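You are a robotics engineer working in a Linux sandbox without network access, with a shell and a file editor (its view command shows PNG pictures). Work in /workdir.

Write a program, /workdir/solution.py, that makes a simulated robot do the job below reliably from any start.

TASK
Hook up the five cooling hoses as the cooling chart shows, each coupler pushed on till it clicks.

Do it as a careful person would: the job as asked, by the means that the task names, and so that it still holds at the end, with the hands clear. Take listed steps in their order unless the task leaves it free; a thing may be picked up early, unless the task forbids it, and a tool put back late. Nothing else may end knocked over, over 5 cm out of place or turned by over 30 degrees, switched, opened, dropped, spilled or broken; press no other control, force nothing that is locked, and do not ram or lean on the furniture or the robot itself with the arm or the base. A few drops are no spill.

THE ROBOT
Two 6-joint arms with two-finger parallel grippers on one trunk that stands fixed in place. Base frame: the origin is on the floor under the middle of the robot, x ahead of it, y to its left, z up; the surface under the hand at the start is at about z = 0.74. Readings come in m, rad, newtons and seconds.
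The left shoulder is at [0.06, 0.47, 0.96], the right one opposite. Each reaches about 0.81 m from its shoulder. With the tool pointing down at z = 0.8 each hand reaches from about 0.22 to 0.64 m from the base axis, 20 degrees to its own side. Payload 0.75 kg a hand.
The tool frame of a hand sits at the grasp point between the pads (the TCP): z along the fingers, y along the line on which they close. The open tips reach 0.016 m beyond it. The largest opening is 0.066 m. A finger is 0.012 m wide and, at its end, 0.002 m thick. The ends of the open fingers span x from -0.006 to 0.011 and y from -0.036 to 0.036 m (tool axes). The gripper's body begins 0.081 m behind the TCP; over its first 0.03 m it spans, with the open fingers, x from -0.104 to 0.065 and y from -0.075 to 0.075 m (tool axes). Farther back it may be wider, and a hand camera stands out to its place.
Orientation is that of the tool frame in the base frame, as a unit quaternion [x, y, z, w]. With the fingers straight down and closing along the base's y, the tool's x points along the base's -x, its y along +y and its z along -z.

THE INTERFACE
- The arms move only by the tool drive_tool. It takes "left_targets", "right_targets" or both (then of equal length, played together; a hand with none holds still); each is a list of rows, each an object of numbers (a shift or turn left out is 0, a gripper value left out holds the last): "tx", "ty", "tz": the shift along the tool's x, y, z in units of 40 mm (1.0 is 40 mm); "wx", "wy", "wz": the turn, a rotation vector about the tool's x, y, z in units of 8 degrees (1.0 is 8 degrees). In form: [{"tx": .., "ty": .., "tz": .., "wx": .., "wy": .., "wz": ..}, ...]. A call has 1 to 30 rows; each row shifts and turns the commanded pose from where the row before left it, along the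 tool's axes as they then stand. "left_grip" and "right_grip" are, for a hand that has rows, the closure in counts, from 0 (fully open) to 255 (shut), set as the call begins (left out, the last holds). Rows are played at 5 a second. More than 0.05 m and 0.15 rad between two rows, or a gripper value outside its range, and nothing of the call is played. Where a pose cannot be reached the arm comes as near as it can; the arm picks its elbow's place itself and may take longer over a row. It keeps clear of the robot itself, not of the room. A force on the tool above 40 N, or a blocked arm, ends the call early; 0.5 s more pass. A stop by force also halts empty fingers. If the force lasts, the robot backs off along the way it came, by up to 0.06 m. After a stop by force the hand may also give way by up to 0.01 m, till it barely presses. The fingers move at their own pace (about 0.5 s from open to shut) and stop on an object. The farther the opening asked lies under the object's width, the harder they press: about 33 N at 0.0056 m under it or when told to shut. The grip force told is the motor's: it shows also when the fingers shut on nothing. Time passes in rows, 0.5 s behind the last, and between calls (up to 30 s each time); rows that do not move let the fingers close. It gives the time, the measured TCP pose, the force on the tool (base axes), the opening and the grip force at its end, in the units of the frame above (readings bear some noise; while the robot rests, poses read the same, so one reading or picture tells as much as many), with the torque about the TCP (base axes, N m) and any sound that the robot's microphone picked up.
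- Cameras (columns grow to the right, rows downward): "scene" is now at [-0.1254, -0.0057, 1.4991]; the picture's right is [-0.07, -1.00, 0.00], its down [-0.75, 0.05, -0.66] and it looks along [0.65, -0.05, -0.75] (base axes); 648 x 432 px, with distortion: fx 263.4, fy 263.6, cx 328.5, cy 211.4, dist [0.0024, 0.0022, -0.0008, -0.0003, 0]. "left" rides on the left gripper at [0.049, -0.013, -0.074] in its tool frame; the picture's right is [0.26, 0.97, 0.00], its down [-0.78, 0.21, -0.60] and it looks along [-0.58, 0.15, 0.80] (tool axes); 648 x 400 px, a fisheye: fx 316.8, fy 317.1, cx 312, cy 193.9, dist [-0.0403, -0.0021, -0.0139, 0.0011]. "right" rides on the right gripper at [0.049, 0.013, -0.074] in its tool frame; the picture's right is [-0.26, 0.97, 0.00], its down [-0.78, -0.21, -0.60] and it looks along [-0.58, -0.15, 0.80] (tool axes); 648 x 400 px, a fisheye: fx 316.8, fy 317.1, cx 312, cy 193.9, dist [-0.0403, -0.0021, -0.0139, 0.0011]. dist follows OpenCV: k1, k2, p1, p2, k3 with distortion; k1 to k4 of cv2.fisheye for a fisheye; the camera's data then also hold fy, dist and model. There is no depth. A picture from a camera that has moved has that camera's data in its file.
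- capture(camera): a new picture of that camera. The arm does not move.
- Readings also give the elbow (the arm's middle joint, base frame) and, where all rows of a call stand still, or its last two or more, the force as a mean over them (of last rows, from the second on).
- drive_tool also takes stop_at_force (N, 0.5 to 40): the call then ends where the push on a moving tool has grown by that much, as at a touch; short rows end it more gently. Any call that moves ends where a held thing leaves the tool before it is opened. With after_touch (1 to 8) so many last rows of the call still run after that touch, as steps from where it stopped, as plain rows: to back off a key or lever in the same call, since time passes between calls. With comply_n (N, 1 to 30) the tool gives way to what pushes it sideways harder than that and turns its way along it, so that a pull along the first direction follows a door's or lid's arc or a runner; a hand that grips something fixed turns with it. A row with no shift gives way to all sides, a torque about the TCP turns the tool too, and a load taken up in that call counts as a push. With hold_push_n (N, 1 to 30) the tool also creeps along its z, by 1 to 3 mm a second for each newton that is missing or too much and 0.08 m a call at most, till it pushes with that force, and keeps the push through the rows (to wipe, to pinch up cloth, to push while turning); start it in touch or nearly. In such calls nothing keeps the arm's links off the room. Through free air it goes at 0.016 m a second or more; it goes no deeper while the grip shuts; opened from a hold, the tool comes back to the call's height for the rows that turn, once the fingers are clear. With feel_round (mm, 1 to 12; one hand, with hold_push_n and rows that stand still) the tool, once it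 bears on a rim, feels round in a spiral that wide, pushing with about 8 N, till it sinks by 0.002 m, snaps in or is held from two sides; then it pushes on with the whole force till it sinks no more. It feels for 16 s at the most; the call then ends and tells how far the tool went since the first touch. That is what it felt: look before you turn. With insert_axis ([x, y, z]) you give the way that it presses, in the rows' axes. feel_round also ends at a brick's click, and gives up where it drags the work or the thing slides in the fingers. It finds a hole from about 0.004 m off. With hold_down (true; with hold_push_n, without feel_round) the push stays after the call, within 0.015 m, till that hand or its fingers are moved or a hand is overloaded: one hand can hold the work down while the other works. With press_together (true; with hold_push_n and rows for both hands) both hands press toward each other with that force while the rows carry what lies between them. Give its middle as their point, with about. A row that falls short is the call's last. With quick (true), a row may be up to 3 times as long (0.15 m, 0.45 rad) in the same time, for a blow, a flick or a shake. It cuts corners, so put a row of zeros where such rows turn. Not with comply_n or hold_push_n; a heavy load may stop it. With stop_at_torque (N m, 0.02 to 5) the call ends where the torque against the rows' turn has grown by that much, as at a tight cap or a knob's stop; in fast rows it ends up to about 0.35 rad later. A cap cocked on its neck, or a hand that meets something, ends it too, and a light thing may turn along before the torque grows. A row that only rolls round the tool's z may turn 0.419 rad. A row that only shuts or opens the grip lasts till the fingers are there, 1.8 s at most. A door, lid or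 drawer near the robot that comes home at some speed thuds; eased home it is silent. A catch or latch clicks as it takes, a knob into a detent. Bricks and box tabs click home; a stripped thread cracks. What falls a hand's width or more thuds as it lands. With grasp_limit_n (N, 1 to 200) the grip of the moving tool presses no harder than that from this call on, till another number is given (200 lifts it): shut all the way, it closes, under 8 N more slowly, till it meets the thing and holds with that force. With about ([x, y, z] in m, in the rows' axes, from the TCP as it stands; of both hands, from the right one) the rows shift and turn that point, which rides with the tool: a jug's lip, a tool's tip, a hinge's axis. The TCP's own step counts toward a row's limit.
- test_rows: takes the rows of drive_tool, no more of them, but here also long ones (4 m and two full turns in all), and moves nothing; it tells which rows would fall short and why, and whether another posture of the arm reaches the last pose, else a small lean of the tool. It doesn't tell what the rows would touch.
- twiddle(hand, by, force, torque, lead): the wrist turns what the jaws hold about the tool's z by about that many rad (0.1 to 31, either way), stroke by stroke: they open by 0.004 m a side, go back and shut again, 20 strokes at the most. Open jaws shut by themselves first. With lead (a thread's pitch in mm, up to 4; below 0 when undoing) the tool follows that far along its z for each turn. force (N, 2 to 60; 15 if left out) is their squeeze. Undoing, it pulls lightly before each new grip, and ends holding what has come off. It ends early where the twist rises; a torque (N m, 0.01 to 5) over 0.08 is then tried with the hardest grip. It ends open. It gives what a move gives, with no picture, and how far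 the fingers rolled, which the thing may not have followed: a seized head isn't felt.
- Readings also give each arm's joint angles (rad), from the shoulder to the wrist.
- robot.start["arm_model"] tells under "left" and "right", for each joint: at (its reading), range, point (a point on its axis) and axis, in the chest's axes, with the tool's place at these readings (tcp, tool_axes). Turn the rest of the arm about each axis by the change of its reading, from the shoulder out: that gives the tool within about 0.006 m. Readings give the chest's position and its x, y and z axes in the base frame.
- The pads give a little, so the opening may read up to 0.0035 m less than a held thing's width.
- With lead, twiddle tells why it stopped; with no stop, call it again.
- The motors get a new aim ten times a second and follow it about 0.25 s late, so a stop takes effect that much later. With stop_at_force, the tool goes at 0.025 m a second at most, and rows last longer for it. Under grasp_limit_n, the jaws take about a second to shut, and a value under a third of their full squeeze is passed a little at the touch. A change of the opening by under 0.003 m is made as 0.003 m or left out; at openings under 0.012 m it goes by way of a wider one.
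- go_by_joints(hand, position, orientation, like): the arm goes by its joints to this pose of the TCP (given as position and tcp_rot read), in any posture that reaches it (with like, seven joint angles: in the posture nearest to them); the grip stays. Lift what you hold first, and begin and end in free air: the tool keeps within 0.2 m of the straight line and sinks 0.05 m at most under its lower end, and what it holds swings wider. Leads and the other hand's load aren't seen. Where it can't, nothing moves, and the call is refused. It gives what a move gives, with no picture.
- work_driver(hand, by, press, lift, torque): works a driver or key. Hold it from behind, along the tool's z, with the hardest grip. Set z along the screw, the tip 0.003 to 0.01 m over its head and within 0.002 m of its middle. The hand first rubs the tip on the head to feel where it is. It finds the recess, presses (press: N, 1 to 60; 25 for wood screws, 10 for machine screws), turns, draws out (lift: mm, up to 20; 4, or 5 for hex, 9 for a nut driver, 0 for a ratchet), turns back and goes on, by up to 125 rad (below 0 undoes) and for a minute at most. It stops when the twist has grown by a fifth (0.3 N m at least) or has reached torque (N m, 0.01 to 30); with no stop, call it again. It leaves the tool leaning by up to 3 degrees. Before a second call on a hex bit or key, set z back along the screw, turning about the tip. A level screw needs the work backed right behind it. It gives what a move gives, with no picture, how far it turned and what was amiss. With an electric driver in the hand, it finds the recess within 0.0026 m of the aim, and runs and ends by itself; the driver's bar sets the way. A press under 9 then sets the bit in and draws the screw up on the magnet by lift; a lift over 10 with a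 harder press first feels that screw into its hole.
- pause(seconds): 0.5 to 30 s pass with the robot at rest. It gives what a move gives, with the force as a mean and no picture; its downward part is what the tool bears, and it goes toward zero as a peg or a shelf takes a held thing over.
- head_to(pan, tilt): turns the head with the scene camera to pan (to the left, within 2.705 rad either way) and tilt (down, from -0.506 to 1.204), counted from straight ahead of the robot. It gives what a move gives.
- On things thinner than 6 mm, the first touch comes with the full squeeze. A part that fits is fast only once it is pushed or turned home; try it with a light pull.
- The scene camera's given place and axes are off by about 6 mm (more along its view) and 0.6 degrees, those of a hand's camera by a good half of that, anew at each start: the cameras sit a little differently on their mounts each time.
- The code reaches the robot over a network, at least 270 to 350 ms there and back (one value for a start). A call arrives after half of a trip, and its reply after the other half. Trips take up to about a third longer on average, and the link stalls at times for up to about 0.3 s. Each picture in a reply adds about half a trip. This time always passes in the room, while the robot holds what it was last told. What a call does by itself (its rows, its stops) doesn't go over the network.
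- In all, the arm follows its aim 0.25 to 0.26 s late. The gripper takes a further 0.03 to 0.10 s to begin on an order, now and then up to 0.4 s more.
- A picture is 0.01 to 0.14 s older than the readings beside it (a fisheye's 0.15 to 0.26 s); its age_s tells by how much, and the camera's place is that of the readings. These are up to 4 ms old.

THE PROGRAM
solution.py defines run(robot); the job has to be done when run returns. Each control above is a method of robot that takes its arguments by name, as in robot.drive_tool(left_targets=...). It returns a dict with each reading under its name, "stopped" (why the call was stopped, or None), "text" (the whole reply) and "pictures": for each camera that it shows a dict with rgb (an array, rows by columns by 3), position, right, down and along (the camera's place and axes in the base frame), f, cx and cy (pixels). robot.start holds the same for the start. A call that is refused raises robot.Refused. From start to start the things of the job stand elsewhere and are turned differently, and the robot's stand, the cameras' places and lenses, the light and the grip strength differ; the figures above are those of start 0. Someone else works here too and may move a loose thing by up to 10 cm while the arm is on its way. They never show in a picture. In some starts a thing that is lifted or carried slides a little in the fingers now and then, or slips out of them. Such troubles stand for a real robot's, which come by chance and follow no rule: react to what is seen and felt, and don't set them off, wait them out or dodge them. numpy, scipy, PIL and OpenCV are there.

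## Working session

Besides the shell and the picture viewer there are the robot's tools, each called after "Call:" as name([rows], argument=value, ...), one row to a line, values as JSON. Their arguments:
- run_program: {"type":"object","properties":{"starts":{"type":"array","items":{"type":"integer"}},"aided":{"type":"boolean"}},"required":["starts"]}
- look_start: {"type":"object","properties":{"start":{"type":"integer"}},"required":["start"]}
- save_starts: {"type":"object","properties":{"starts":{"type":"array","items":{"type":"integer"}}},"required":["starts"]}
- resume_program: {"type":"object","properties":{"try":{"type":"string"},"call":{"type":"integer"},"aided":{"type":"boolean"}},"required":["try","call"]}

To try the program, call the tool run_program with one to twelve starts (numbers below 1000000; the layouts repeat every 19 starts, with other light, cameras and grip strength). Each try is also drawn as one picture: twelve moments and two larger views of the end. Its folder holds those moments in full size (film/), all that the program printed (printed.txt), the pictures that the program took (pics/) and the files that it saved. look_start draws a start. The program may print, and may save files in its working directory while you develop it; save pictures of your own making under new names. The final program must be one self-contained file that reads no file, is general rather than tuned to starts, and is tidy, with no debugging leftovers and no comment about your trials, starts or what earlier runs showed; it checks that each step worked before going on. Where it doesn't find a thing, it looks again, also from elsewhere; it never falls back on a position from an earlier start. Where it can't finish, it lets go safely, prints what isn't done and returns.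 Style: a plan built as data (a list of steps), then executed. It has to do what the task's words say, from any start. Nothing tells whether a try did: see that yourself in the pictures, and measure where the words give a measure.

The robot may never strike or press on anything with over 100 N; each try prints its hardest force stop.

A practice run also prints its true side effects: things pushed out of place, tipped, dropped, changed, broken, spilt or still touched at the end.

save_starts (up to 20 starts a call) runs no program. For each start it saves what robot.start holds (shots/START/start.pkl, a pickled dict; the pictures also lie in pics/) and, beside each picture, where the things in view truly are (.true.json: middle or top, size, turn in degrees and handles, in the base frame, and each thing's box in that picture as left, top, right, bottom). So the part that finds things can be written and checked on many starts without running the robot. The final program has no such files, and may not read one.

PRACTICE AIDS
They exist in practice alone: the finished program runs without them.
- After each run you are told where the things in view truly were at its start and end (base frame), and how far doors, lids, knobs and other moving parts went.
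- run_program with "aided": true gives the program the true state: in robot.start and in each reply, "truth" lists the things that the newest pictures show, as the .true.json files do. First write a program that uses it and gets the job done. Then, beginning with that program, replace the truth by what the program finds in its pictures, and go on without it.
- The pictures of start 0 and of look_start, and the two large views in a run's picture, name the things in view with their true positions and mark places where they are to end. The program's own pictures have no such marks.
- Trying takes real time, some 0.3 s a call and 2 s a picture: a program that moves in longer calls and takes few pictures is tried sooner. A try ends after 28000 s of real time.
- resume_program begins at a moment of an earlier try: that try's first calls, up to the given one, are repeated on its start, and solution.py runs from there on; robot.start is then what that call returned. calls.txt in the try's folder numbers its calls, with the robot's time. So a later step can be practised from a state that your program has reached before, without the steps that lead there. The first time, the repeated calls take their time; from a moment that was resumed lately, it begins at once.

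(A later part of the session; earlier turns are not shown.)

```bash
cd /workdir && awk '/p15\] MOVE/,/p24\] TROUBLE/' runs/022_start4/dbg.txt | cut -c1-170; awk '/p84\] MOVE/,/p103\] TROUBLE/' runs/022_start4/dbg.txt | cut -c1-170 | grep -v "    move"; cat mont.py; ls runs/022_start4 | head -40
```

```text
[81 173s p15] MOVE A3 1.6 left pick:(412,-24,7),40 lift: let_down:(422,82,-43) plug:A
[82 181s p15]     move [-1.6, 0.0, -0.2] [0.3, -0.1, -0.1] 0.0348 [0.0, 0.0, 0.0]
[83 181s p16]   fit b[412.6, -26.6, 746.5] yaw3.8 rise-1.1 roll2.8 s0.83
[83 181s p16]   fit b[411.9, -26.7, 747.0] yaw3.8 rise-1.4 roll4.4 s0.82
[84 184s p16]     move [0.0, 1.3, -0.8] [0.1, 0.1, -0.1] 0.0278 [-0.0, -0.7, 0.4]
[85 184s p17]   fit b[411.4, -26.7, 747.4] yaw3.7 rise-1.6 roll0.4 s0.82
[86 185s p17]     move [1.1, 0.4, -1.4] [0.3, -0.0, 0.0] 0.0218 [-0.8, -0.9, 1.4]
[87 187s p17]     move [-0.3, -0.9, 0.9] [0.2, -0.1, -0.1] 0.0218 [-0.8, -0.9, 1.4]
[88 188s p17]     grip 255 0.0108
[89 190s p17]     move [-2.0, -1.5, 0.2] [0.1, 0.1, 0.0] 0.0108 [-0.8, -0.9, 1.4]
[89 190s p17] picked gap 0.0108
[89 190s p17]   lift
[90 196s p17]     move [-1.4, -1.7, 2.3] [-0.2, 0.0, -0.2] 0.0108 [-0.8, -0.9, 1.4]
[90 196s p17]   let_down
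[91 199s p17]     move [-2.2, 1.1, 2.5] [-0.1, -0.1, -0.1] 0.0108 [-0.8, -0.9, 1.4]
[94 210s p17]     move [-1.4, -0.7, 1.8] [-0.1, 0.2, -0.3] 0.0108 [-0.8, -0.9, 1.4]
[94 210s p17] PLUG A left [ 0.01 -0.  ] lever 0.187
[95 210s p17]     move [-1.2, -0.8, 1.9] [-0.0, 0.2, -0.4] 0.0108 [-0.2, -0.5, 0.4]
[96 210s p18]   fit b[22.5, 0.1, -12.6] yaw0.1 rise1.7 roll27.3 s0.27
[96 210s p18]   rig [3.6, 0.0, 4.5] [0.4, -1.7, 0.6] 0.72
[97 214s p18]     move [-0.8, 0.4, 0.9] [0.1, 0.3, -0.2] 0.0108 [0.2, -0.7, -0.1]
[98 214s p19]   fit b[22.5, 0.1, -14.0] yaw0.2 rise-5.2 roll26.0 s0.17
[99 215s p19]     move [0.4, 0.2, 0.0] [0.1, 0.2, -0.2] 0.0108 [0.0, -0.8, -0.1]
[100 215s p20]   fit b[22.5, 0.2, -12.1] yaw-0.2 rise2.2 roll28.8 s0.27
[101 217s p20]     move [0.4, 0.2, 0.0] [0.1, 0.2, -0.2] 0.0108 [-0.2, -0.8, -0.1]
[102 217s p21]   fit b[22.3, 0.2, -14.2] yaw0.2 rise-5.4 roll-2.2 s0.16
[103 219s p21]     move [0.8, -0.2, -0.3] [0.1, 0.2, -0.2] 0.0108 [-0.6, -0.8, 0.1]
[104 219s p22]   fit b[22.2, 0.2, -14.7] yaw0.0 rise-4.3 roll-3.3 s0.20
[105 220s p22]     move [-0.9, -0.1, 0.9] [-0.2, 0.1, 0.4] 0.0108 [-0.1, -0.7, -0.4]
[106 220s p23]   fit b[22.4, 0.1, -14.3] yaw0.2 rise-4.9 roll-4.5 s0.17
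[107 222s p23]     move [0.1, -0.5, 0.6] [-0.3, -0.1, 0.3] 0.0108 [-0.2, -0.4, -0.7]
[108 222s p24]   fit b[22.4, 0.1, -14.4] yaw0.2 rise-4.7 roll38.7 s0.18
[108 222s p24] TROUBLE in plug the coupler doesn't go onto port A
[516 946s p84] MOVE B1 0.9 left pick:(404,478,22),0 lift: let_down:(422,152,-17) plug:B
[518 951s p85]   fit b[408.9, 488.1, 748.7] yaw19.1 rise3.4 roll3.7 s0.87
[518 951s p85]   fit b[408.1, 487.7, 749.8] yaw19.4 rise2.5 roll6.4 s0.88
[520 954s p86]   fit b[407.3, 485.9, 747.4] yaw19.3 rise3.3 roll4.4 s0.82
[523 958s p86]     grip 255 0.0108
[524 960s p86] picked gap 0.0108
[524 960s p86]   lift
[525 966s p86]   let_down
[529 981s p86] PLUG B left [ 0. -0.] lever 0.237
[531 982s p87]   fit b[15.5, 0.2, -10.9] yaw-0.5 rise4.0 roll4.1 s0.80
[531 982s p87]   rig [-2.3, -5.5, -2.1] [-0.3, 0.6, -0.9] 0.41
[533 984s p88]   fit b[15.9, 0.2, -11.3] yaw-0.6 rise5.1 roll4.2 s0.83
[533 984s p88]   rig [-2.9, -5.2, -3.0] [-1.1, 0.7, 0.5] 0.46
[535 986s p89]   fit b[16.2, 0.3, -11.6] yaw-0.5 rise5.3 roll30.9 s0.78
[535 986s p89]   rig [-1.9, -4.5, -3.1] [-0.7, 0.1, 0.2] 0.33
[537 988s p90]   fit b[15.9, 0.4, -11.4] yaw-0.3 rise4.8 roll23.5 s0.73
[537 988s p90]   rig [-1.9, -5.7, -2.3] [-1.0, 0.5, 0.4] 0.39
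[539 990s p91]   fit b[14.8, 0.2, -10.5] yaw-0.6 rise6.3 roll26.5 s0.77
[539 990s p91]   rig [-1.6, -4.8, -1.7] [-0.1, 0.7, -0.5] 0.34
[541 992s p92]   fit b[15.6, 0.2, -11.1] yaw-0.3 rise4.4 roll64.9 s0.76
[541 992s p92]   rig [-2.6, -4.4, -1.6] [-0.1, 0.5, -0.5] 0.35
[543 994s p93]   fit b[16.2, 0.3, -11.6] yaw-0.5 rise5.6 roll99.4 s0.80
[543 994s p93]   rig [-2.2, -4.9, -2.2] [-1.1, 0.6, 0.5] 0.42
[543 994s p93] TROUBLE in plug the coupler doesn't go onto port B
[543 994s p93]   rescue
[544 996s p93]     grip 255 0.0108
[546 999s p93]     grip 148 0.0278
[550 1005s p94] survey b['A','3'] k['2','5'] r['4','D'] b[(390,166,0),(416,216,-29)] r[(512,-380,-14),(500,-480,-14)]
[550 1005s p94] MOVE B1 3.8 left pick:(390,166,0),30 lift: let_down:(422,212,17) plug:1
[552 1011s p95]   fit b[384.6, 161.2, 746.1] yaw-1.0 rise-6.7 roll9.5 s0.89
[552 1011s p95]   fit b[384.6, 161.2, 746.1] yaw-1.0 rise-6.7 roll9.3 s0.91
[554 1013s p96]   fit b[384.8, 163.0, 746.6] yaw-0.7 rise-7.1 roll11.0 s0.78
[557 1018s p96]     grip 255 0.0108
[558 1020s p96] picked gap 0.0108
[558 1020s p96]   lift
[559 1026s p96]   let_down
[562 1037s p96] PLUG 1 left [ 0. -0.] lever 0.337
[564 1038s p97]   fit b[19.8, 0.4, -14.2] yaw-0.1 rise-6.2 roll4.4 s0.35
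[564 1038s p97]   rig [5.5, -1.9, -0.1] [1.4, -1.3, 2.1] 0.66
[566 1040s p98]   fit b[20.4, 0.2, -14.2] yaw0.2 rise-5.2 roll29.2 s0.38
[568 1042s p99]   fit b[20.4, 0.2, -14.1] yaw-0.0 rise-4.7 roll27.4 s0.41
[570 1044s p100]   fit b[20.1, 0.3, -14.0] yaw0.1 rise-5.2 roll28.3 s0.40
[572 1046s p101]   fit b[20.0, 0.2, -14.0] yaw0.0 rise-5.1 roll11.1 s0.42
[574 1047s p102]   fit b[20.0, 0.2, -14.0] yaw0.1 rise-5.3 roll11.9 s0.40
[576 1049s p103]   fit b[19.6, 0.1, -16.8] yaw0.3 rise-10.3 roll31.0 s0.27
[576 1049s p103] TROUBLE in plug the coupler doesn't go onto port 1
import sys,cv2,numpy as np
def mont(files,out,cols=2,sc=1.4):
    ims=[cv2.imread(f) if isinstance(f,str) else f for f in files]
    H=max(i.shape[0] for i in ims);W=max(i.shape[1] for i in ims)
    ims=[cv2.copyMakeBorder(i,0,H-i.shape[0],0,W-i.shape[1],cv2.BORDER_CONSTANT) for i in ims]
    for i,f in zip(ims,files):
        if isinstance(f,str): cv2.putText(i,f.split('/')[-1][:-4],(5,15),0,0.5,(0,255,255),1)
    while len(ims)%cols: ims.append(ims[0]*0)
    m=np.vstack([np.hstack(ims[k:k+cols]) for k in range(0,len(ims),cols)])
    cv2.imwrite(out,cv2.resize(m,None,fx=sc,fy=sc,interpolation=cv2.INTER_CUBIC if sc>1 else cv2.INTER_AREA))
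if __name__=='__main__':
    mont(sys.argv[4:],sys.argv[1],int(sys.argv[2]),float(sys.argv[3]))
calls.txt
d003_r.jpg
d005_r.jpg
d006_plan.jpg
d007_c.jpg
d008_c.jpg
d009_plan.jpg
d010_c.jpg
d011_c.jpg
d012_plan.jpg
d013_c.jpg
d014_c.jpg
d015_plan.jpg
d016_c.jpg
d017_c.jpg
d018_c.jpg
d018_r.jpg
d019_c.jpg
d020_c.jpg
d021_c.jpg
d022_c.jpg
d023_c.jpg
d024_c.jpg
d025_plan.jpg
d026_c.jpg
d027_c.jpg
d028_c.jpg
d028_r.jpg
d029_c.jpg
d029_r.jpg
d030_plan.jpg
d031_c.jpg
d032_c.jpg
d033_c.jpg
d033_r.jpg
d034_c.jpg
d035_c.jpg
d036_c.jpg
d037_c.jpg
d038_c.jpg
```

```bash
cd /workdir && R=runs/022_start4; python3 mont.py v/a.png 2 0.62 $R/d018_c.jpg $R/d019_c.jpg $R/d098_c.jpg $R/d088_r.jpg $R/d029_c.jpg $R/d029_r.jpg
```

```text
(no output)
```

View /workdir/v/a.png

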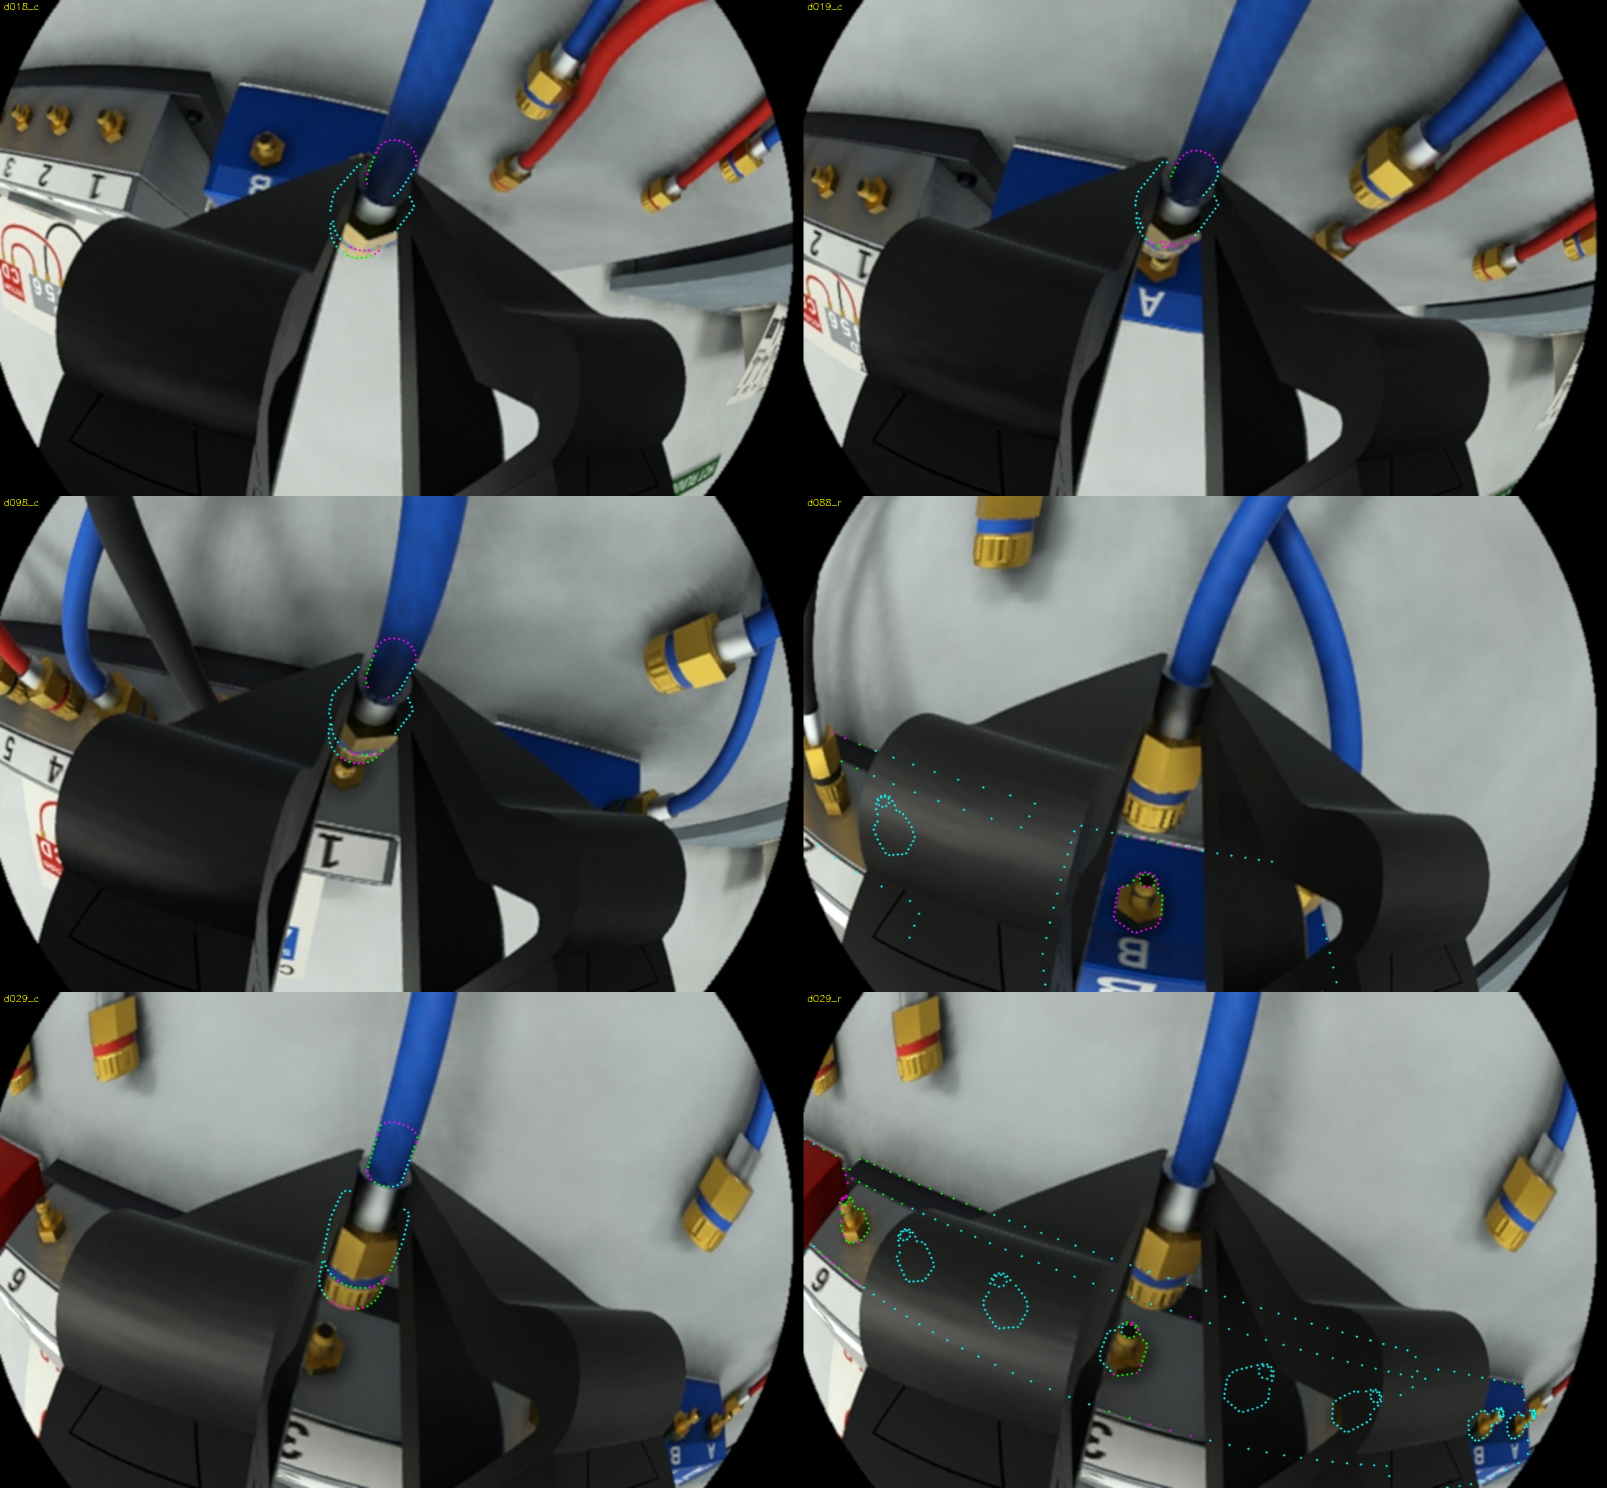

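```bash
cd /workdir && cat > stats.py <<'E'
import sys,re,glob
for f in sorted(sum([glob.glob(a+'/dbg.txt') for a in sys.argv[1:]],[])):
    pitch=None;cur=None
    def out():
        if cur: print(f.split('/')[1],cur['h'],'|',' '.join(cur['t']))
    for l in open(f):
        m=re.search(r'MOVE .* pick:\(.*?\),(-?\d+)',l)
        if m: pitch=m.group(1)
        if 'PLUG' in l:
            out(); w=l.split('] ',1)[1].split(); cur=dict(h=f"{l.split(']')[0].split()[-1]} {w[1]} {w[2][0]} p{pitch} roll{re.search(r'(-?[0-9.]+) *] lever',l).group(1)} L{w[-1]}",t=[]);F=None
        elif cur and 'survey' in l: out();cur=None
        elif cur:
            if '  fit' in l: m=re.search(r'rise(\S+) .* s(\S+)',l); cur['t'].append(f"c{m.group(2)}/{float(m.group(1)):.0f}")
            if '  rig' in l: cur['t'].append('r'+l.split()[-1])
            m=re.search(r'press (-?\d+) \[(\S+),',l)
            if m and (F is None or int(m.group(1))>F[0]): F=(int(m.group(1)),m.group(2))
            if 'STOPPED' in l: cur['t'].append('STOP')
            if 'pushed' in l: cur['t'].append(f"{'OK' if 'True' in l else 'NO'}@{F[0]}N{F[1]}");F=None
    out()
E
python3 stats.py runs/022_start*
```

```text
022_start1 p17 3 l p20 roll-0.17 L0.455 | c0.77/2 r0.77 c0.87/2 r0.87 OK@20N-25.8
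022_start1 p22 A l p20 roll-0. L0.205 | c0.80/-1 r0.8 c0.75/-1 r0.72 OK@20N-25.5
022_start1 p39 D r p20 roll0. L0.185 | c0.66/3 r0.84 c0.81/3 r0.75 OK@24N-26.8
022_start1 p44 4 r p40 roll0. L0.435 | c0.27/1 r0.71 c0.35/2 c0.30/1 c0.34/1 c0.29/2 c0.36/2 c0.35/1
022_start1 p54 4 r p20 roll0.17 L0.435 | c0.64/-2 r0.74 c0.81/-3 r0.73 OK@20N-27.2
022_start2 p17 A l p10 roll-0. L0.234 | c0.80/-0 r0.87 c0.84/0 r0.68 OK@20N-25.1
022_start2 p22 3 l p20 roll-0.35 L0.484 | c0.74/-0 r0.78 c0.74/-0 r0.79 STOP OK@18N-26.5
022_start2 p30 4 r p30 roll0. L0.406 | c0.59/1 r0.75 c0.73/-1 r0.78 OK@18N-27.3
022_start2 p35 D r p20 roll0. L0.156 | c0.72/-0 r0.81 c0.70/-0 r0.79 OK@22N-24.6
022_start3 p20 A l p20 roll-0. L0.2 | c0.79/-0 r0.86 c0.84/-0 r0.76 OK@18N-26.8
022_start4 p17 A l p40 roll-0. L0.187 | c0.27/2 r0.72 c0.17/-5 c0.27/2 c0.16/-5 c0.20/-4 c0.17/-5 c0.18/-5
022_start4 p27 3 l p10 roll-0.17 L0.437 | c0.73/1 r0.74 c0.75/1 r0.77 OK@18N-26.6
022_start4 p32 A l p40 roll-0. L0.187 | c0.24/2 r0.7 c0.20/-3 c0.16/-5 c0.19/-3 c0.16/-5 c0.20/-4 c0.19/-6
022_start4 p42 A l p10 roll-0. L0.187 | c0.76/3 r0.57 c0.73/3 r0.65 OK@18N-27.5
022_start4 p56 D r p20 roll0. L0.203 | c0.63/0 r0.82 c0.69/0 r0.72 OK@20N-28.5
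022_start4 p61 4 r p10 roll0.17 L0.453 | c0.76/-2 r0.71 c0.85/-1 r0.75 OK@18N-27.8
022_start4 p66 5 r p0 roll0.17 L0.403 | c0.46/-1 r0.66 c0.52/-0 r0.75 NO@9N-46.2 c0.58/-3 r0.68 NO@9N-52.7 c0.50/-4 r0.69 NO@9N-53.7 c0.43/-5 c0.45/-5 r0.65 NO@9N-42.2 c0.52/-6 r0.72 NO@9N-45.2
022_start4 p76 2 l p20 roll-0. L0.387 | c0.78/-2 r0.75 c0.83/-1 r0.77 OK@20N-22.2
022_start4 p81 5 r p10 roll0. L0.403 | c0.72/2 r0.68 c0.86/2 r0.63 OK@20N-27.7
022_start4 p86 B l p0 roll-0. L0.237 | c0.80/4 r0.41 c0.83/5 r0.46 c0.78/5 r0.33 c0.73/5 r0.39 c0.77/6 r0.34 c0.76/4 r0.35 c0.80/6 r0.42
022_start4 p96 1 l p30 roll-0. L0.337 | c0.35/-6 r0.66 c0.38/-5 c0.41/-5 c0.40/-5 c0.42/-5 c0.40/-5 c0.27/-10
022_start4 p106 1 l p30 roll-0. L0.337 | c0.28/-9 r0.76 c0.42/-2 c0.29/-9 c0.46/-3 r0.68 OK@20N-22.0
022_start4 p113 B l p20 roll-0. L0.237 | c0.63/-4 r0.65 c0.78/-3 r0.7 OK@18N-22.0
022_start4 p118 C r p10 roll0. L0.253 | c0.71/3 r0.73 c0.87/2 r0.73 OK@20N-26.7
022_start4 p123 6 r p10 roll0. L0.353 | c0.74/-4 r0.9 c0.82/-4 r0.66 STOP NO@20N-34.1 c0.83/-7 r0.74 NO@26N-36.1 c0.79/-8 r0.79 STOP NO@26N-38.6 c0.77/-8 r0.79 OK@20N-25.2
022_start7 p14 3 r p30 roll0. L0.393 | c0.79/4 r0.76 c0.81/4 r0.78 OK@20N-26.3
022_start7 p19 A l p20 roll-0. L0.297 | c0.78/-1 r0.88 c0.74/-0 r0.76 OK@20N-25.6
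022_start7 p27 4 r p10 roll0. L0.343 | c0.79/1 r0.78 c0.90/1 r0.86 OK@20N-24.9
022_start7 p32 D r p20 roll0. L0.093 | c0.64/0 r0.81 c0.72/3 r0.8 OK@20N-25.8
022_start9 p14 3 r p20 roll0.17 L0.437 | c0.78/1 r0.77 c0.82/1 r0.74 OK@22N-27.5
022_start9 p19 A l p30 roll-0. L0.253 | c0.56/-2 r0.82 c0.55/-2 r0.7 OK@18N-27.5
022_start9 p39 D r p40 roll0. L0.137 | c0.16/-12 r0.07 c0.11/-9 c0.16/-13 c0.12/-13 c0.13/-9 c0.17/-13 c0.13/-9
022_start9 p49 4 r p10 roll0. L0.387 | c0.77/5 r0.85 c0.88/6 r0.81 STOP NO@22N-31.5 c0.86/3 r0.74 OK@20N-26.4
022_start9 p55 D r p10 roll0. L0.137 | c0.77/2 r0.87 c0.82/2 r0.73 STOP NO@22N-30.0 c0.79/1 r0.75 STOP NO@26N-32.6 c0.80/-4 r0.71 NO@9N-39.9 c0.75/-3 r0.72 OK@20N-28.4
```

```bash
cd /workdir && awk '/p121\] MOVE/,/p129/' runs/022_start4/dbg.txt | cut -c1-150 | sed -n '8,200p' | head -90
```

```text
[703 1268s p123]     move [0.7, 0.2, 0.4] [-0.1, 0.1, 0.0] 0.0218 [0.5, 0.4, 0.4]
[704 1269s p123]     grip 255 0.011
[705 1272s p123]     move [0.1, -1.4, -1.2] [-0.1, 0.3, -0.2] 0.011 [0.5, 0.4, 0.4]
[705 1272s p123] picked gap 0.011
[705 1272s p123] PLUG 6 right [0. 0.] lever 0.353
[706 1274s p123]     move [-0.0, -0.6, -1.2] [-0.3, -0.0, 0.4] 0.011 [0.5, 0.7, 1.0]
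[707 1274s p124]   fit r[17.4, -0.6, -10.6] yaw-0.4 rise-4.2 roll-7.2 s0.74
[707 1274s p124]   rig [2.9, 1.0, -6.4] [-0.0, -0.3, -0.5] 0.9
[708 1277s p124]     move [0.2, 0.2, -0.6] [-0.3, 0.2, 0.1] 0.011 [0.4, 0.6, 1.3]
[709 1277s p125]   fit r[17.8, -0.5, -10.9] yaw-0.9 rise-3.6 roll-0.0 s0.82
[709 1277s p125]   rig [0.6, 1.6, 4.2] [-0.2, -0.5, 0.2] 0.66
[710 1279s p125]     move [-1.0, -0.3, -1.6] [-0.4, 0.1, -0.1] 0.011 [1.0, 0.8, 2.2]
[711 1280s p125]     move [-0.1, -0.0, -0.2] [-0.3, 0.1, -0.1] 0.011 [1.1, 0.8, 2.3]
[712 1282s p125]     move [-0.5, 0.2, 0.4] [-0.4, 0.1, -0.1] 0.011 [1.4, 0.7, 2.1]
[713 1283s p125]     move [-0.4, -0.4, -0.5] [-0.4, 0.2, -0.1] 0.011 [1.7, 0.9, 2.3]
[714 1284s p125]     move [0.0, 0.8, 0.5] [-0.2, 0.1, -0.0] 0.011 [1.7, 0.9, 2.3]
[715 1286s p125]     press 0 [-41.1, 0.9, -0.2] [-0.3, 0.1, 0.0] [-8.0, -8.1, 1.6] 0.011
[716 1287s p125]     press 2 [-35.7, -1.4, 1.8] [-0.2, 0.2, -0.0] [-6.4, -4.5, 0.9] 0.011
[717 1289s p125]     press 4 [-35.4, -0.5, 0.2] [-0.6, 0.7, 0.1] [-12.6, -5.9, 3.7] 0.011
[718 1290s p125]     press 6 [-35.4, 0.0, 0.2] [-0.5, 0.7, 0.1] [-11.0, -2.5, 3.9] 0.011
[719 1292s p125]     press 9 [-35.5, -0.1, -0.3] [-0.5, 0.8, 0.1] [-18.3, -5.8, 4.6] 0.011
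[720 1293s p125]     press 12 [-35.0, 0.4, 0.2] [-0.5, 0.7, 0.2] [-20.8, -6.5, 4.3] 0.011
[721 1294s p125]     press 15 [-33.6, 0.2, 1.0] [-0.6, 0.4, 0.4] [-24.0, -3.9, 5.2] 0.011
[722 1296s p125]     press 18 [-33.5, 0.5, 1.3] [-0.9, 0.4, 0.6] [-33.1, -10.2, 7.1] 0.011
[723 1298s p125] STOPPED stopped in row 3 (right hand): the force on the tool passed its limit at 40 N (the readings are from after the stop); the com
[723 1298s p125]     press 20 [-34.1, 0.1, 1.6] [-1.1, 0.6, 0.6] [-4.3, -4.4, 0.4] 0.011
[724 1299s p125]     press 0 [-33.2, 1.8, -0.9] [-0.1, 0.0, 0.2] [4.5, 5.0, -1.4] 0.011
[725 1301s p125]     press -2 [-36.3, 3.2, -1.7] [-0.1, 0.1, 0.2] [8.4, 6.8, -5.5] 0.011
[726 1302s p125]     press -5 [-47.3, 7.4, -4.0] [-0.4, 0.8, 0.7] [9.5, 8.9, -5.6] 0.011
[727 1304s p125]     move [2.1, 0.5, 0.3] [0.1, -0.1, 0.1] 0.011 [1.7, 0.9, 2.3]
[727 1304s p125] pushed False
[728 1305s p125]     move [1.9, -0.0, -0.7] [0.1, -0.0, 0.0] 0.011 [0.7, 1.0, 2.7]
[729 1305s p126]   fit r[17.2, -0.9, -12.0] yaw-0.8 rise-6.9 roll-8.5 s0.83
[729 1305s p126]   rig [-2.4, -1.5, 0.1] [-0.2, 0.1, -0.0] 0.74
[730 1308s p126]     move [0.5, -1.0, -0.7] [-0.5, 0.1, 0.2] 0.011 [0.4, 1.6, 3.1]
[731 1309s p126]     move [-0.9, 1.3, 0.3] [-0.0, 0.1, 0.2] 0.011 [0.9, 0.8, 2.9]
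[732 1310s p126]     move [-0.9, 1.1, -0.0] [0.1, 0.1, 0.2] 0.011 [1.5, 0.1, 2.9]
[733 1311s p126]     move [0.3, 0.2, 0.6] [0.1, 0.1, 0.2] 0.011 [1.3, 0.0, 2.6]
[734 1312s p126]     move [0.3, -0.3, 0.2] [0.1, 0.2, 0.0] 0.011 [1.3, 0.0, 2.6]
[735 1314s p126]     press 0 [-40.1, 0.9, -0.2] [0.2, 0.1, 0.1] [-8.0, -7.0, 1.6] 0.011
[736 1315s p126]     press 2 [-36.5, -1.1, 0.1] [-0.0, 0.1, 0.1] [-9.3, -7.6, 2.5] 0.011
[737 1317s p126]     press 4 [-36.1, -0.8, 0.4] [-0.4, 0.4, 0.0] [-16.2, -9.1, 4.7] 0.011
[738 1318s p126]     press 6 [-36.3, -0.8, -0.0] [-0.5, 0.6, -0.0] [-19.6, -11.3, 5.1] 0.011
[739 1320s p126]     press 9 [-36.0, -0.5, -0.5] [-0.5, 0.6, -0.0] [-16.5, -5.1, 5.7] 0.011
[740 1321s p126]     press 12 [-37.0, -0.0, -0.6] [-0.6, 0.6, 0.2] [-24.3, -10.0, 5.4] 0.011
[741 1322s p126]     press 15 [-36.6, 0.4, -0.5] [-0.5, 0.6, 0.2] [-27.6, -9.4, 2.9] 0.011
[742 1324s p126]     press 18 [-36.6, 0.7, -0.3] [-0.7, 0.4, 0.3] [-26.3, -4.7, 4.0] 0.011
[743 1325s p126]     press 20 [-36.4, 0.5, -0.3] [-0.7, 0.3, 0.3] [-33.2, -8.7, 4.3] 0.011
[744 1327s p126]     press 22 [-35.9, 1.1, 0.3] [-0.7, 0.3, 0.4] [-30.8, -3.1, 5.6] 0.011
[745 1328s p126]     press 24 [-36.1, 0.9, -0.7] [-0.8, 0.3, 0.5] [-31.7, -2.9, 5.5] 0.011
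[746 1330s p126]     press 26 [-36.1, 0.9, -0.7] [-0.8, 0.3, 0.5] [-34.8, -4.3, 6.2] 0.011
[747 1331s p126]     press 10 [-35.9, 0.7, -0.1] [-0.7, 0.2, 0.2] [-14.6, -1.6, 4.3] 0.011
[748 1333s p126]     press -2 [-39.1, 1.4, -1.2] [-0.1, 0.2, 0.2] [8.4, 7.6, -6.3] 0.011
[749 1334s p126]     press -5 [-49.6, 6.3, -3.3] [-0.5, 0.7, 0.8] [8.3, 8.8, -5.0] 0.011
[750 1336s p126]     move [1.3, -1.2, -1.1] [-0.3, -0.0, 0.2] 0.011 [1.3, 0.0, 2.6]
[750 1336s p126] pushed False
[751 1337s p126]     move [1.8, -1.3, -0.5] [-0.2, -0.0, 0.0] 0.011 [0.4, 0.7, 2.8]
[752 1337s p127]   fit r[17.2, -1.1, -12.2] yaw-1.0 rise-7.9 roll-5.5 s0.79
[752 1337s p127]   rig [-1.3, 1.1, 0.2] [0.1, 0.0, 0.0] 0.79
[753 1339s p127]     move [-0.1, 0.3, -0.5] [-0.3, 0.2, -0.1] 0.011 [0.5, 0.5, 3.2]
[754 1340s p127]     move [-2.3, 1.0, -0.2] [-0.3, 0.2, -0.0] 0.011 [1.9, -0.1, 3.3]
[755 1342s p127]     move [-0.7, 0.4, -0.2] [-0.3, 0.1, 0.0] 0.011 [2.3, -0.3, 3.5]
[756 1343s p127]     move [0.9, -0.1, 0.4] [-0.3, 0.0, -0.0] 0.011 [1.7, -0.2, 3.2]
[757 1344s p127]     move [0.3, 0.2, -0.5] [-0.2, 0.1, 0.0] 0.011 [1.7, -0.2, 3.2]
[758 1346s p127]     press 0 [-40.8, -0.1, 0.8] [-0.2, 0.0, 0.1] [-8.1, -8.2, 1.0] 0.011
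[759 1347s p127]     press 2 [-38.0, -0.8, 0.2] [-0.3, 0.2, 0.0] [-7.4, -6.1, 1.8] 0.011
[760 1348s p127]     press 4 [-37.7, 0.2, -0.3] [-0.3, 0.5, 0.1] [-12.2, -6.3, 4.1] 0.011
[761 1350s p127]     press 6 [-37.7, 0.1, -0.4] [-0.3, 0.6, 0.2] [-18.6, -9.9, 4.2] 0.011
[762 1351s p127]     press 9 [-37.4, 0.4, -0.1] [-0.3, 0.6, 0.2] [-16.0, -4.1, 5.7] 0.011
[763 1353s p127]     press 12 [-37.7, 0.1, -1.2] [-0.4, 0.6, 0.2] [-25.6, -10.8, 4.9] 0.011
[764 1354s p127]     press 15 [-37.4, 0.3, -0.6] [-0.4, 0.6, 0.2] [-25.4, -7.6, 4.5] 0.011
[765 1356s p127]     press 18 [-37.1, 0.3, -0.4] [-0.5, 0.4, 0.2] [-27.1, -4.9, 4.8] 0.011
[766 1357s p127]     press 20 [-37.4, -0.0, -1.5] [-0.5, 0.5, 0.1] [-32.3, -8.3, 3.9] 0.011
[767 1359s p127]     press 22 [-37.3, 1.2, -0.8] [-0.5, 0.4, 0.3] [-35.5, -8.2, 4.3] 0.011
[768 1360s p127]     press 24 [-37.2, 1.1, -0.8] [-0.6, 0.3, 0.3] [-32.8, -4.3, 4.6] 0.011
[769 1362s p127] STOPPED stopped in row 3 (right hand): the force on the tool passed its limit at 40 N (the readings are from after the stop); the com
[769 1362s p127]     press 26 [-38.6, 0.5, -0.9] [-0.8, 0.4, 0.3] [-3.3, -1.8, -0.3] 0.011
[770 1363s p127]     press 0 [-38.2, 2.0, -0.8] [-0.4, 0.3, 0.4] [3.9, 6.0, -2.3] 0.011
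[771 1365s p127]     press -2 [-40.2, 2.4, -0.3] [-0.2, 0.3, 0.3] [9.0, 7.5, -4.8] 0.011
[772 1366s p127]     press -5 [-49.9, 5.3, -3.1] [-0.3, 0.7, 0.8] [8.2, 8.4, -4.8] 0.011
[773 1368s p127]     move [3.4, -1.2, 0.7] [-0.2, -0.2, 0.1] 0.011 [1.7, -0.2, 3.2]
[773 1368s p127] pushed False
[774 1369s p127]     move [3.4, -1.4, 0.5] [-0.2, -0.2, 0.4] 0.011 [0.0, 0.5, 2.9]
[775 1369s p128]   fit r[17.4, -1.1, -12.5] yaw-1.0 rise-8.4 roll-5.7 s0.77
[775 1369s p128]   rig [-1.4, 0.0, -0.0] [-0.1, -0.0, 0.0] 0.79
[776 1371s p128]     move [0.6, 0.8, 0.6] [-0.4, 0.1, 0.2] 0.011 [-0.3, -0.0, 2.6]
[777 1372s p128]     move [-0.5, 0.3, 0.1] [0.2, 0.2, 0.0] 0.011 [-0.0, -0.2, 2.5]
[778 1373s p128]     move [-1.2, -0.3, -1.3] [0.0, 0.3, 0.1] 0.011 [0.7, -0.0, 3.3]
[779 1375s p128]     move [0.6, 0.1, 0.6] [0.1, 0.2, 0.2] 0.011 [0.3, -0.1, 2.9]
[780 1376s p128]     move [0.1, -0.3, 0.2] [0.1, 0.2, 0.1] 0.011 [0.3, -0.1, 2.9]
```

```bash
cd /workdir && awk '/p53\] MOVE/,/p61/' runs/022_start9/dbg.txt | cut -c1-150 | sed -n '12,200p' | head -70
```

```text
[320 604s p55] PLUG D right [0. 0.] lever 0.137
[321 607s p55]     move [1.6, 1.3, 1.2] [-0.0, -0.0, -0.2] 0.0109 [0.4, -0.4, 0.5]
[322 607s p56]   fit r[18.7, -0.4, -11.2] yaw-0.1 rise1.8 roll0.7 s0.77
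[322 607s p56]   rig [-2.4, -0.9, -0.3] [-0.5, -0.2, 0.5] 0.87
[323 610s p56]     move [-0.8, 1.2, -0.4] [0.1, 0.1, 0.1] 0.0109 [0.8, -1.0, 0.7]
[324 610s p57]   fit r[19.3, -0.4, -11.6] yaw-0.1 rise2.4 roll1.7 s0.82
[324 610s p57]   rig [0.8, -0.9, -0.6] [-0.2, -0.1, -0.2] 0.73
[325 613s p57]     move [-0.3, -0.0, -1.1] [-0.0, 0.2, 0.1] 0.0109 [0.9, -1.0, 1.4]
[326 614s p57]     move [-1.1, -0.1, 0.4] [0.1, 0.3, 0.1] 0.0109 [1.6, -0.9, 1.1]
[327 615s p57]     move [-1.0, -0.2, -0.3] [0.1, 0.4, 0.2] 0.0109 [2.2, -0.7, 1.3]
[328 616s p57]     move [-0.5, 0.3, -0.1] [0.0, 0.4, 0.2] 0.0109 [2.5, -0.9, 1.4]
[329 618s p57]     move [0.1, 1.1, 0.2] [0.1, 0.3, 0.3] 0.0109 [2.5, -0.9, 1.4]
[330 619s p57]     press 0 [-40.7, 0.3, -1.4] [0.0, 0.4, 0.2] [-9.0, -2.0, 1.5] 0.0109
[331 620s p57]     press 2 [-38.3, 0.4, -1.0] [-0.0, 0.8, 0.1] [-12.2, -2.1, 1.1] 0.0109
[332 622s p57]     press 4 [-35.6, 0.9, -0.1] [-0.1, 0.5, 0.3] [-13.2, -1.9, 0.5] 0.0109
[333 623s p57]     press 6 [-34.0, 0.8, 0.2] [-0.0, 0.5, 0.4] [-16.8, -3.4, 2.3] 0.0109
[334 625s p57]     press 9 [-33.0, 1.5, -0.4] [0.0, 0.5, 0.5] [-16.0, -0.9, 1.2] 0.0109
[335 626s p57]     press 12 [-32.1, 1.8, -0.1] [-0.0, 0.7, 0.5] [-26.8, -4.0, 2.2] 0.0109
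[336 627s p57]     press 15 [-31.2, 1.8, 0.1] [-0.1, 0.7, 0.6] [-30.2, -4.2, 1.3] 0.0109
[337 629s p57]     press 18 [-29.8, 2.4, 0.7] [-0.1, 0.6, 0.7] [-30.7, -4.3, 2.9] 0.0109
[338 630s p57]     press 20 [-30.1, 2.3, 0.0] [-0.2, 0.7, 0.7] [-37.6, -5.7, 3.7] 0.0109
[339 632s p57] STOPPED stopped in row 3 (right hand): the force on the tool passed its limit at 40 N (the readings are from after the stop); the comma
[339 632s p57]     press 22 [-30.0, 1.3, 0.4] [-0.2, 0.9, 0.5] [-2.6, -0.9, 1.1] 0.0109
[340 633s p57]     press 0 [-29.9, 0.9, 0.0] [-0.2, 0.8, 0.1] [0.3, 0.6, 2.7] 0.0109
[341 634s p57]     press -2 [-30.4, 1.0, -0.7] [-0.1, 0.3, -0.1] [9.2, 3.0, -4.1] 0.0109
[342 636s p57]     press -5 [-30.2, 0.8, 0.3] [-0.1, -0.0, -0.0] [9.3, 2.3, -2.9] 0.0109
[343 637s p57]     press -8 [-36.0, 0.5, -1.1] [-0.4, 1.2, -0.0] [6.1, 0.2, 2.0] 0.0109
[344 639s p57]     press -12 [-51.5, 3.5, -8.8] [-0.4, 2.8, 0.4] [7.4, 3.4, -4.8] 0.0109
[345 640s p57]     move [3.0, -0.8, -0.9] [0.1, -0.1, 0.1] 0.0109 [2.5, -0.9, 1.4]
[345 640s p57] pushed False
[346 642s p57]     move [3.9, -1.0, -0.2] [-0.0, -0.2, -0.1] 0.0109 [0.5, -0.5, 1.5]
[347 642s p58]   fit r[16.5, -0.5, -12.3] yaw-0.5 rise1.4 roll20.2 s0.79
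[347 642s p58]   rig [-0.2, 0.1, 0.3] [0.2, 0.0, -0.1] 0.75
[348 644s p58]     move [0.9, 0.1, 0.6] [-0.0, 0.1, 0.4] 0.0109 [0.0, -0.5, 1.1]
[349 645s p58]     move [0.5, 0.5, 0.1] [0.1, 0.1, 0.1] 0.0109 [-0.3, -0.8, 1.1]
[350 646s p58]     move [-0.8, 0.7, -1.6] [0.0, 0.2, 0.1] 0.0109 [0.2, -1.2, 2.1]
[351 647s p58]     move [0.0, 0.6, -0.4] [0.0, 0.1, 0.1] 0.0109 [0.2, -1.6, 2.3]
[352 648s p58]     move [-0.7, 0.4, -0.2] [0.0, 0.2, 0.0] 0.0109 [0.2, -1.6, 2.3]
[353 650s p58]     press 0 [-42.8, 0.3, -0.8] [0.0, 0.2, 0.1] [-7.8, -1.8, 1.8] 0.0109
[354 651s p58]     press 2 [-39.9, 0.7, 0.9] [0.0, 0.1, 0.3] [-8.0, -1.4, 2.1] 0.0109
[355 653s p58]     press 4 [-38.3, 0.2, -0.7] [-0.1, 0.4, 0.2] [-11.5, -2.6, -0.2] 0.0109
[356 654s p58]     press 6 [-37.0, 0.9, -0.2] [0.1, 0.3, 0.4] [-14.0, -1.8, -0.9] 0.0109
[357 656s p58]     press 9 [-35.7, 1.1, -0.3] [0.1, 0.1, 0.5] [-18.0, -2.0, 0.1] 0.0109
[358 657s p58]     press 12 [-34.4, 1.1, -0.4] [0.1, 0.2, 0.3] [-21.3, -2.1, 2.1] 0.0109
[359 658s p58]     press 15 [-33.2, 1.5, 0.5] [0.1, 0.2, 0.3] [-29.3, -4.5, 1.1] 0.0109
[360 660s p58]     press 18 [-32.6, 1.5, 0.3] [-0.1, 0.2, 0.6] [-32.6, -3.7, 2.7] 0.0109
[361 661s p58]     press 20 [-32.6, 1.4, 0.1] [-0.1, 0.4, 0.6] [-32.5, -3.7, 2.6] 0.0109
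[362 663s p58]     press 22 [-32.6, 1.5, 0.1] [-0.2, 0.4, 0.5] [-30.7, -2.9, 3.3] 0.0109
[363 664s p58]     press 24 [-32.1, 1.6, -0.3] [-0.2, 0.4, 0.4] [-31.8, -1.5, 1.7] 0.0109
[364 666s p58] STOPPED stopped in row 3 (right hand): the force on the tool passed its limit at 40 N (the readings are from after the stop); the comma
[364 666s p58]     press 26 [-32.6, 1.1, 0.1] [-0.2, 0.4, 0.5] [-2.6, -1.2, 0.6] 0.0109
[365 667s p58]     press 0 [-32.6, 1.1, 0.1] [-0.2, 0.4, 0.5] [4.7, 3.1, -1.5] 0.0109
[366 668s p58]     press -2 [-32.3, 1.2, 0.3] [-0.0, -0.1, 0.4] [12.7, 3.3, -6.3] 0.0109
[367 670s p58]     press -5 [-33.8, 0.8, 0.4] [0.1, -0.3, 0.2] [13.2, 3.6, -5.2] 0.0108
[368 671s p58]     press -8 [-45.5, 2.2, -2.7] [-0.2, 1.4, 0.5] [5.9, 2.3, -3.1] 0.0109
[369 673s p58]     move [1.8, -0.8, 1.1] [0.0, -0.1, -0.3] 0.0108 [0.2, -1.6, 2.3]
[369 673s p58] pushed False
[370 674s p58]     move [0.4, -0.9, 2.0] [-0.1, -0.2, -0.0] 0.0108 [-0.0, -1.2, 1.3]
[371 674s p59]   fit r[16.7, -0.6, -13.5] yaw-0.8 rise-4.5 roll20.3 s0.80
[371 674s p59]   rig [-0.6, 0.3, -0.4] [-0.0, -0.1, 0.2] 0.71
[372 677s p59]     move [1.1, -0.7, 0.2] [-0.1, -0.0, -0.1] 0.0108 [-0.7, -0.8, 1.2]
[373 678s p59]     move [-2.7, -0.1, -1.2] [-0.1, 0.1, 0.1] 0.0108 [1.0, -0.7, 1.9]
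[374 679s p59]     move [0.2, 0.1, -0.3] [-0.1, 0.1, 0.1] 0.0108 [0.8, -0.8, 2.0]
[375 680s p59]     move [0.3, 0.8, 0.4] [-0.0, 0.0, 0.1] 0.0108 [0.6, -1.3, 1.8]
[376 682s p59]     move [-0.1, -0.5, -0.6] [-0.0, 0.1, 0.1] 0.0108 [0.6, -1.3, 1.8]
[377 683s p59]     press 0 [-41.5, 0.0, 0.3] [-0.1, -0.0, 0.1] [-7.1, -1.9, 0.7] 0.0108
[378 684s p59]     press 2 [-39.7, 0.3, -0.2] [-0.1, 0.3, 0.1] [-12.3, -2.8, 2.0] 0.0108
[379 686s p59]     press 4 [-39.6, 0.5, -0.2] [0.0, 0.7, 0.1] [-17.9, -4.4, 5.8] 0.0108
[380 687s p59]     press 6 [-40.0, 0.3, -1.1] [0.0, 0.8, 0.0] [-17.7, -2.6, 4.7] 0.0108
[381 689s p59]     press 9 [-39.9, 1.4, -0.7] [0.1, 0.8, -0.1] [-19.4, -3.0, 2.7] 0.0108
```

```bash
cd /workdir && cat > presses.py <<'E'
import sys,re,glob
for f in sorted(sum([glob.glob(a+'/dbg.txt') for a in sys.argv[1:]],[])):
    t=[]
    for l in open(f):
        m=re.search(r'MOVE .* pick:\(.*?\),(-?\d+)',l)
        if m: pitch=m.group(1)
        if 'PLUG' in l: w=l.split('] ',1)[1].split(); h=f"{f.split('/')[1][4:]} {w[1]}{w[2][0]} p{pitch}"
        if '  fit' in l: m=re.search(r'\[(.*?),.*rise(\S+)',l.split('fit')[1]); fit=f"x{m.group(1)} r{m.group(2)}"
        m=re.search(r'press (-?\d+) \[(\S+), (\S+), (\S+)\] \[.*?\] \[(\S+), (\S+), (\S+)\]',l)
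        if m and int(m.group(1))>=4 and (not t or int(m.group(1))>last or not isinstance(t[-1],str) or True):
            F=int(m.group(1))
            if not t or F>last: t.append(f"{-float(m.group(2)):.1f}"); last=F; rd=(sum(float(m.group(i))**2 for i in (5,6,7)))**.5; yz=(m.group(3),m.group(4))
        if 'HEARD' in l: t.append('*')
        if 'STOPPED' in l and t: t.append('S')
        if 'pushed' in l: print(h,fit,'OK' if 'True' in l else 'NO',' '.join(t),f"|{last} rd{rd:.0f}",yz); t=[]
E
python3 presses.py runs/022_start*
```

```text
start1 3l p20 x20.4 r1.7 OK 36.0 35.0 32.4 30.6 30.3 29.6 * 25.8 |20 rd29 ('1.6', '-1.0')
start1 Al p20 x19.6 r-1.0 OK 36.3 35.0 32.7 31.0 29.8 29.3 * 25.5 |20 rd27 ('1.6', '-1.1')
start1 Dr p20 x18.8 r3.2 OK 37.2 36.3 33.4 32.6 31.8 31.2 30.3 29.8 * 26.8 |24 rd38 ('0.9', '0.4')
start1 4r p20 x18.7 r-2.9 OK 35.9 35.8 33.6 32.0 31.6 30.8 * 27.2 |20 rd28 ('1.3', '0.8')
start2 Al p10 x18.7 r0.2 OK 35.7 33.7 31.8 31.8 30.5 28.6 * 25.1 |20 rd33 ('0.9', '0.7')
start2 3l p20 x19.2 r-0.4 OK 36.8 35.1 33.0 31.5 31.0 S * 26.5 |18 rd3 ('0.7', '1.0')
start2 4r p30 x20.6 r-0.7 OK 37.1 35.5 33.4 32.1 31.1 * 27.3 |18 rd29 ('0.6', '0.2')
start2 Dr p20 x20.7 r-0.1 OK 36.0 34.8 32.5 31.2 29.8 28.6 27.3 * 24.6 |22 rd30 ('0.1', '1.4')
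start3 Al p20 x19.2 r-0.0 OK 36.9 35.1 32.4 31.4 30.4 * 26.8 |18 rd25 ('0.0', '-0.1')
start4 3l p10 x16.9 r1.2 OK 35.6 34.9 32.4 31.5 30.6 * 26.6 |18 rd35 ('2.3', '-0.9')
start4 Al p10 x16.6 r3.2 OK 36.0 35.9 33.1 32.0 30.9 * 27.5 |18 rd27 ('1.4', '0.9')
start4 Dr p20 x18.7 r0.3 OK 37.7 36.8 34.4 33.4 32.9 31.9 * 28.5 |20 rd31 ('1.1', '0.4')
start4 4r p10 x16.1 r-1.4 OK 36.8 36.4 34.1 33.1 32.0 * 27.8 |18 rd27 ('0.7', '0.2')
start4 5r p0 x13.6 r-0.4 NO 49.5 48.7 46.2 |9 rd16 ('-1.8', '-7.7')
start4 5r p0 x14.6 r-3.0 NO 52.7 52.7 52.7 |9 rd13 ('4.2', '-6.2')
start4 5r p0 x14.3 r-4.2 NO 53.6 53.4 53.7 |9 rd11 ('3.7', '-8.8')
start4 5r p0 x13.7 r-4.7 NO 42.2 42.2 42.2 |9 rd24 ('7.3', '2.3')
start4 5r p0 x14.2 r-5.7 NO 49.3 48.2 45.2 |9 rd22 ('-0.3', '-6.8')
start4 2l p20 x20.7 r-1.3 OK 35.0 31.9 31.5 30.0 28.9 26.4 * 22.2 |20 rd36 ('1.8', '0.2')
start4 5r p10 x17.7 r2.5 OK 37.2 34.7 33.3 33.1 32.1 31.2 * 27.7 |20 rd36 ('0.8', '-0.0')
start4 1l p30 x20.1 r-3.0 OK 32.6 30.5 27.9 26.9 26.1 24.7 * 22.0 |20 rd30 ('1.3', '-1.0')
start4 Bl p20 x19.3 r-3.0 OK 33.8 30.5 27.6 26.3 26.1 * 22.0 |18 rd27 ('1.5', '0.2')
start4 Cr p10 x17.4 r1.5 OK 36.1 35.8 32.7 31.7 31.0 30.5 * 26.7 |20 rd22 ('-0.1', '0.5')
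start4 6r p10 x17.8 r-3.6 NO 35.4 35.4 35.5 35.0 33.6 33.5 S 34.1 |20 rd6 ('0.1', '1.6')
start4 6r p10 x17.2 r-6.9 NO 36.1 36.3 36.0 37.0 36.6 36.6 36.4 35.9 36.1 36.1 |26 rd36 ('0.9', '-0.7')
start4 6r p10 x17.2 r-7.9 NO 37.7 37.7 37.4 37.7 37.4 37.1 37.4 37.3 37.2 S 38.6 |26 rd4 ('0.5', '-0.9')
start4 6r p10 x17.4 r-8.4 OK 35.7 34.8 31.9 30.8 29.9 29.9 * 25.2 |20 rd25 ('-0.6', '-1.9')
start7 3r p30 x21.7 r4.3 OK 37.3 36.3 33.9 32.7 31.6 30.5 * 26.3 |20 rd31 ('0.3', '-0.7')
start7 Al p20 x20.6 r-0.3 OK 37.2 36.4 33.3 32.4 32.2 30.0 * 25.6 |20 rd28 ('-0.5', '0.9')
start7 4r p10 x19.0 r1.2 OK 37.0 35.9 33.3 32.4 31.3 28.7 * 24.9 |20 rd30 ('-0.1', '0.2')
start7 Dr p20 x19.6 r2.7 OK 37.0 34.2 33.7 32.9 31.7 29.1 * 25.8 |20 rd34 ('0.5', '-0.3')
start9 3r p20 x19.7 r1.3 OK 38.2 37.3 34.8 34.2 33.7 33.0 31.0 * 27.5 |22 rd33 ('2.2', '1.0')
start9 Al p30 x21.2 r-2.3 OK 37.6 35.1 34.2 33.0 32.7 * 27.5 |18 rd22 ('0.2', '1.5')
start9 4r p10 x18.1 r6.4 NO 38.3 37.1 34.4 33.6 33.4 32.3 31.6 S 31.5 |22 rd13 ('1.3', '-0.2')
start9 4r p10 x16.9 r3.4 OK 35.1 33.7 32.1 31.1 30.7 29.7 * 26.4 |20 rd23 ('-0.0', '-0.0')
start9 Dr p10 x19.3 r2.4 NO 35.6 34.0 33.0 32.1 31.2 29.8 30.1 S 30.0 |22 rd3 ('1.3', '0.4')
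start9 Dr p10 x16.5 r1.4 NO 38.3 37.0 35.7 34.4 33.2 32.6 32.6 32.6 32.1 S 32.6 |26 rd3 ('1.1', '0.1')
start9 Dr p10 x16.7 r-4.5 NO 39.6 40.0 39.9 |9 rd20 ('1.4', '-0.7')
start9 Dr p10 x16.1 r-2.8 OK 37.0 35.0 33.7 33.0 32.0 29.2 * 28.4 |20 rd37 ('1.7', '0.8')
```

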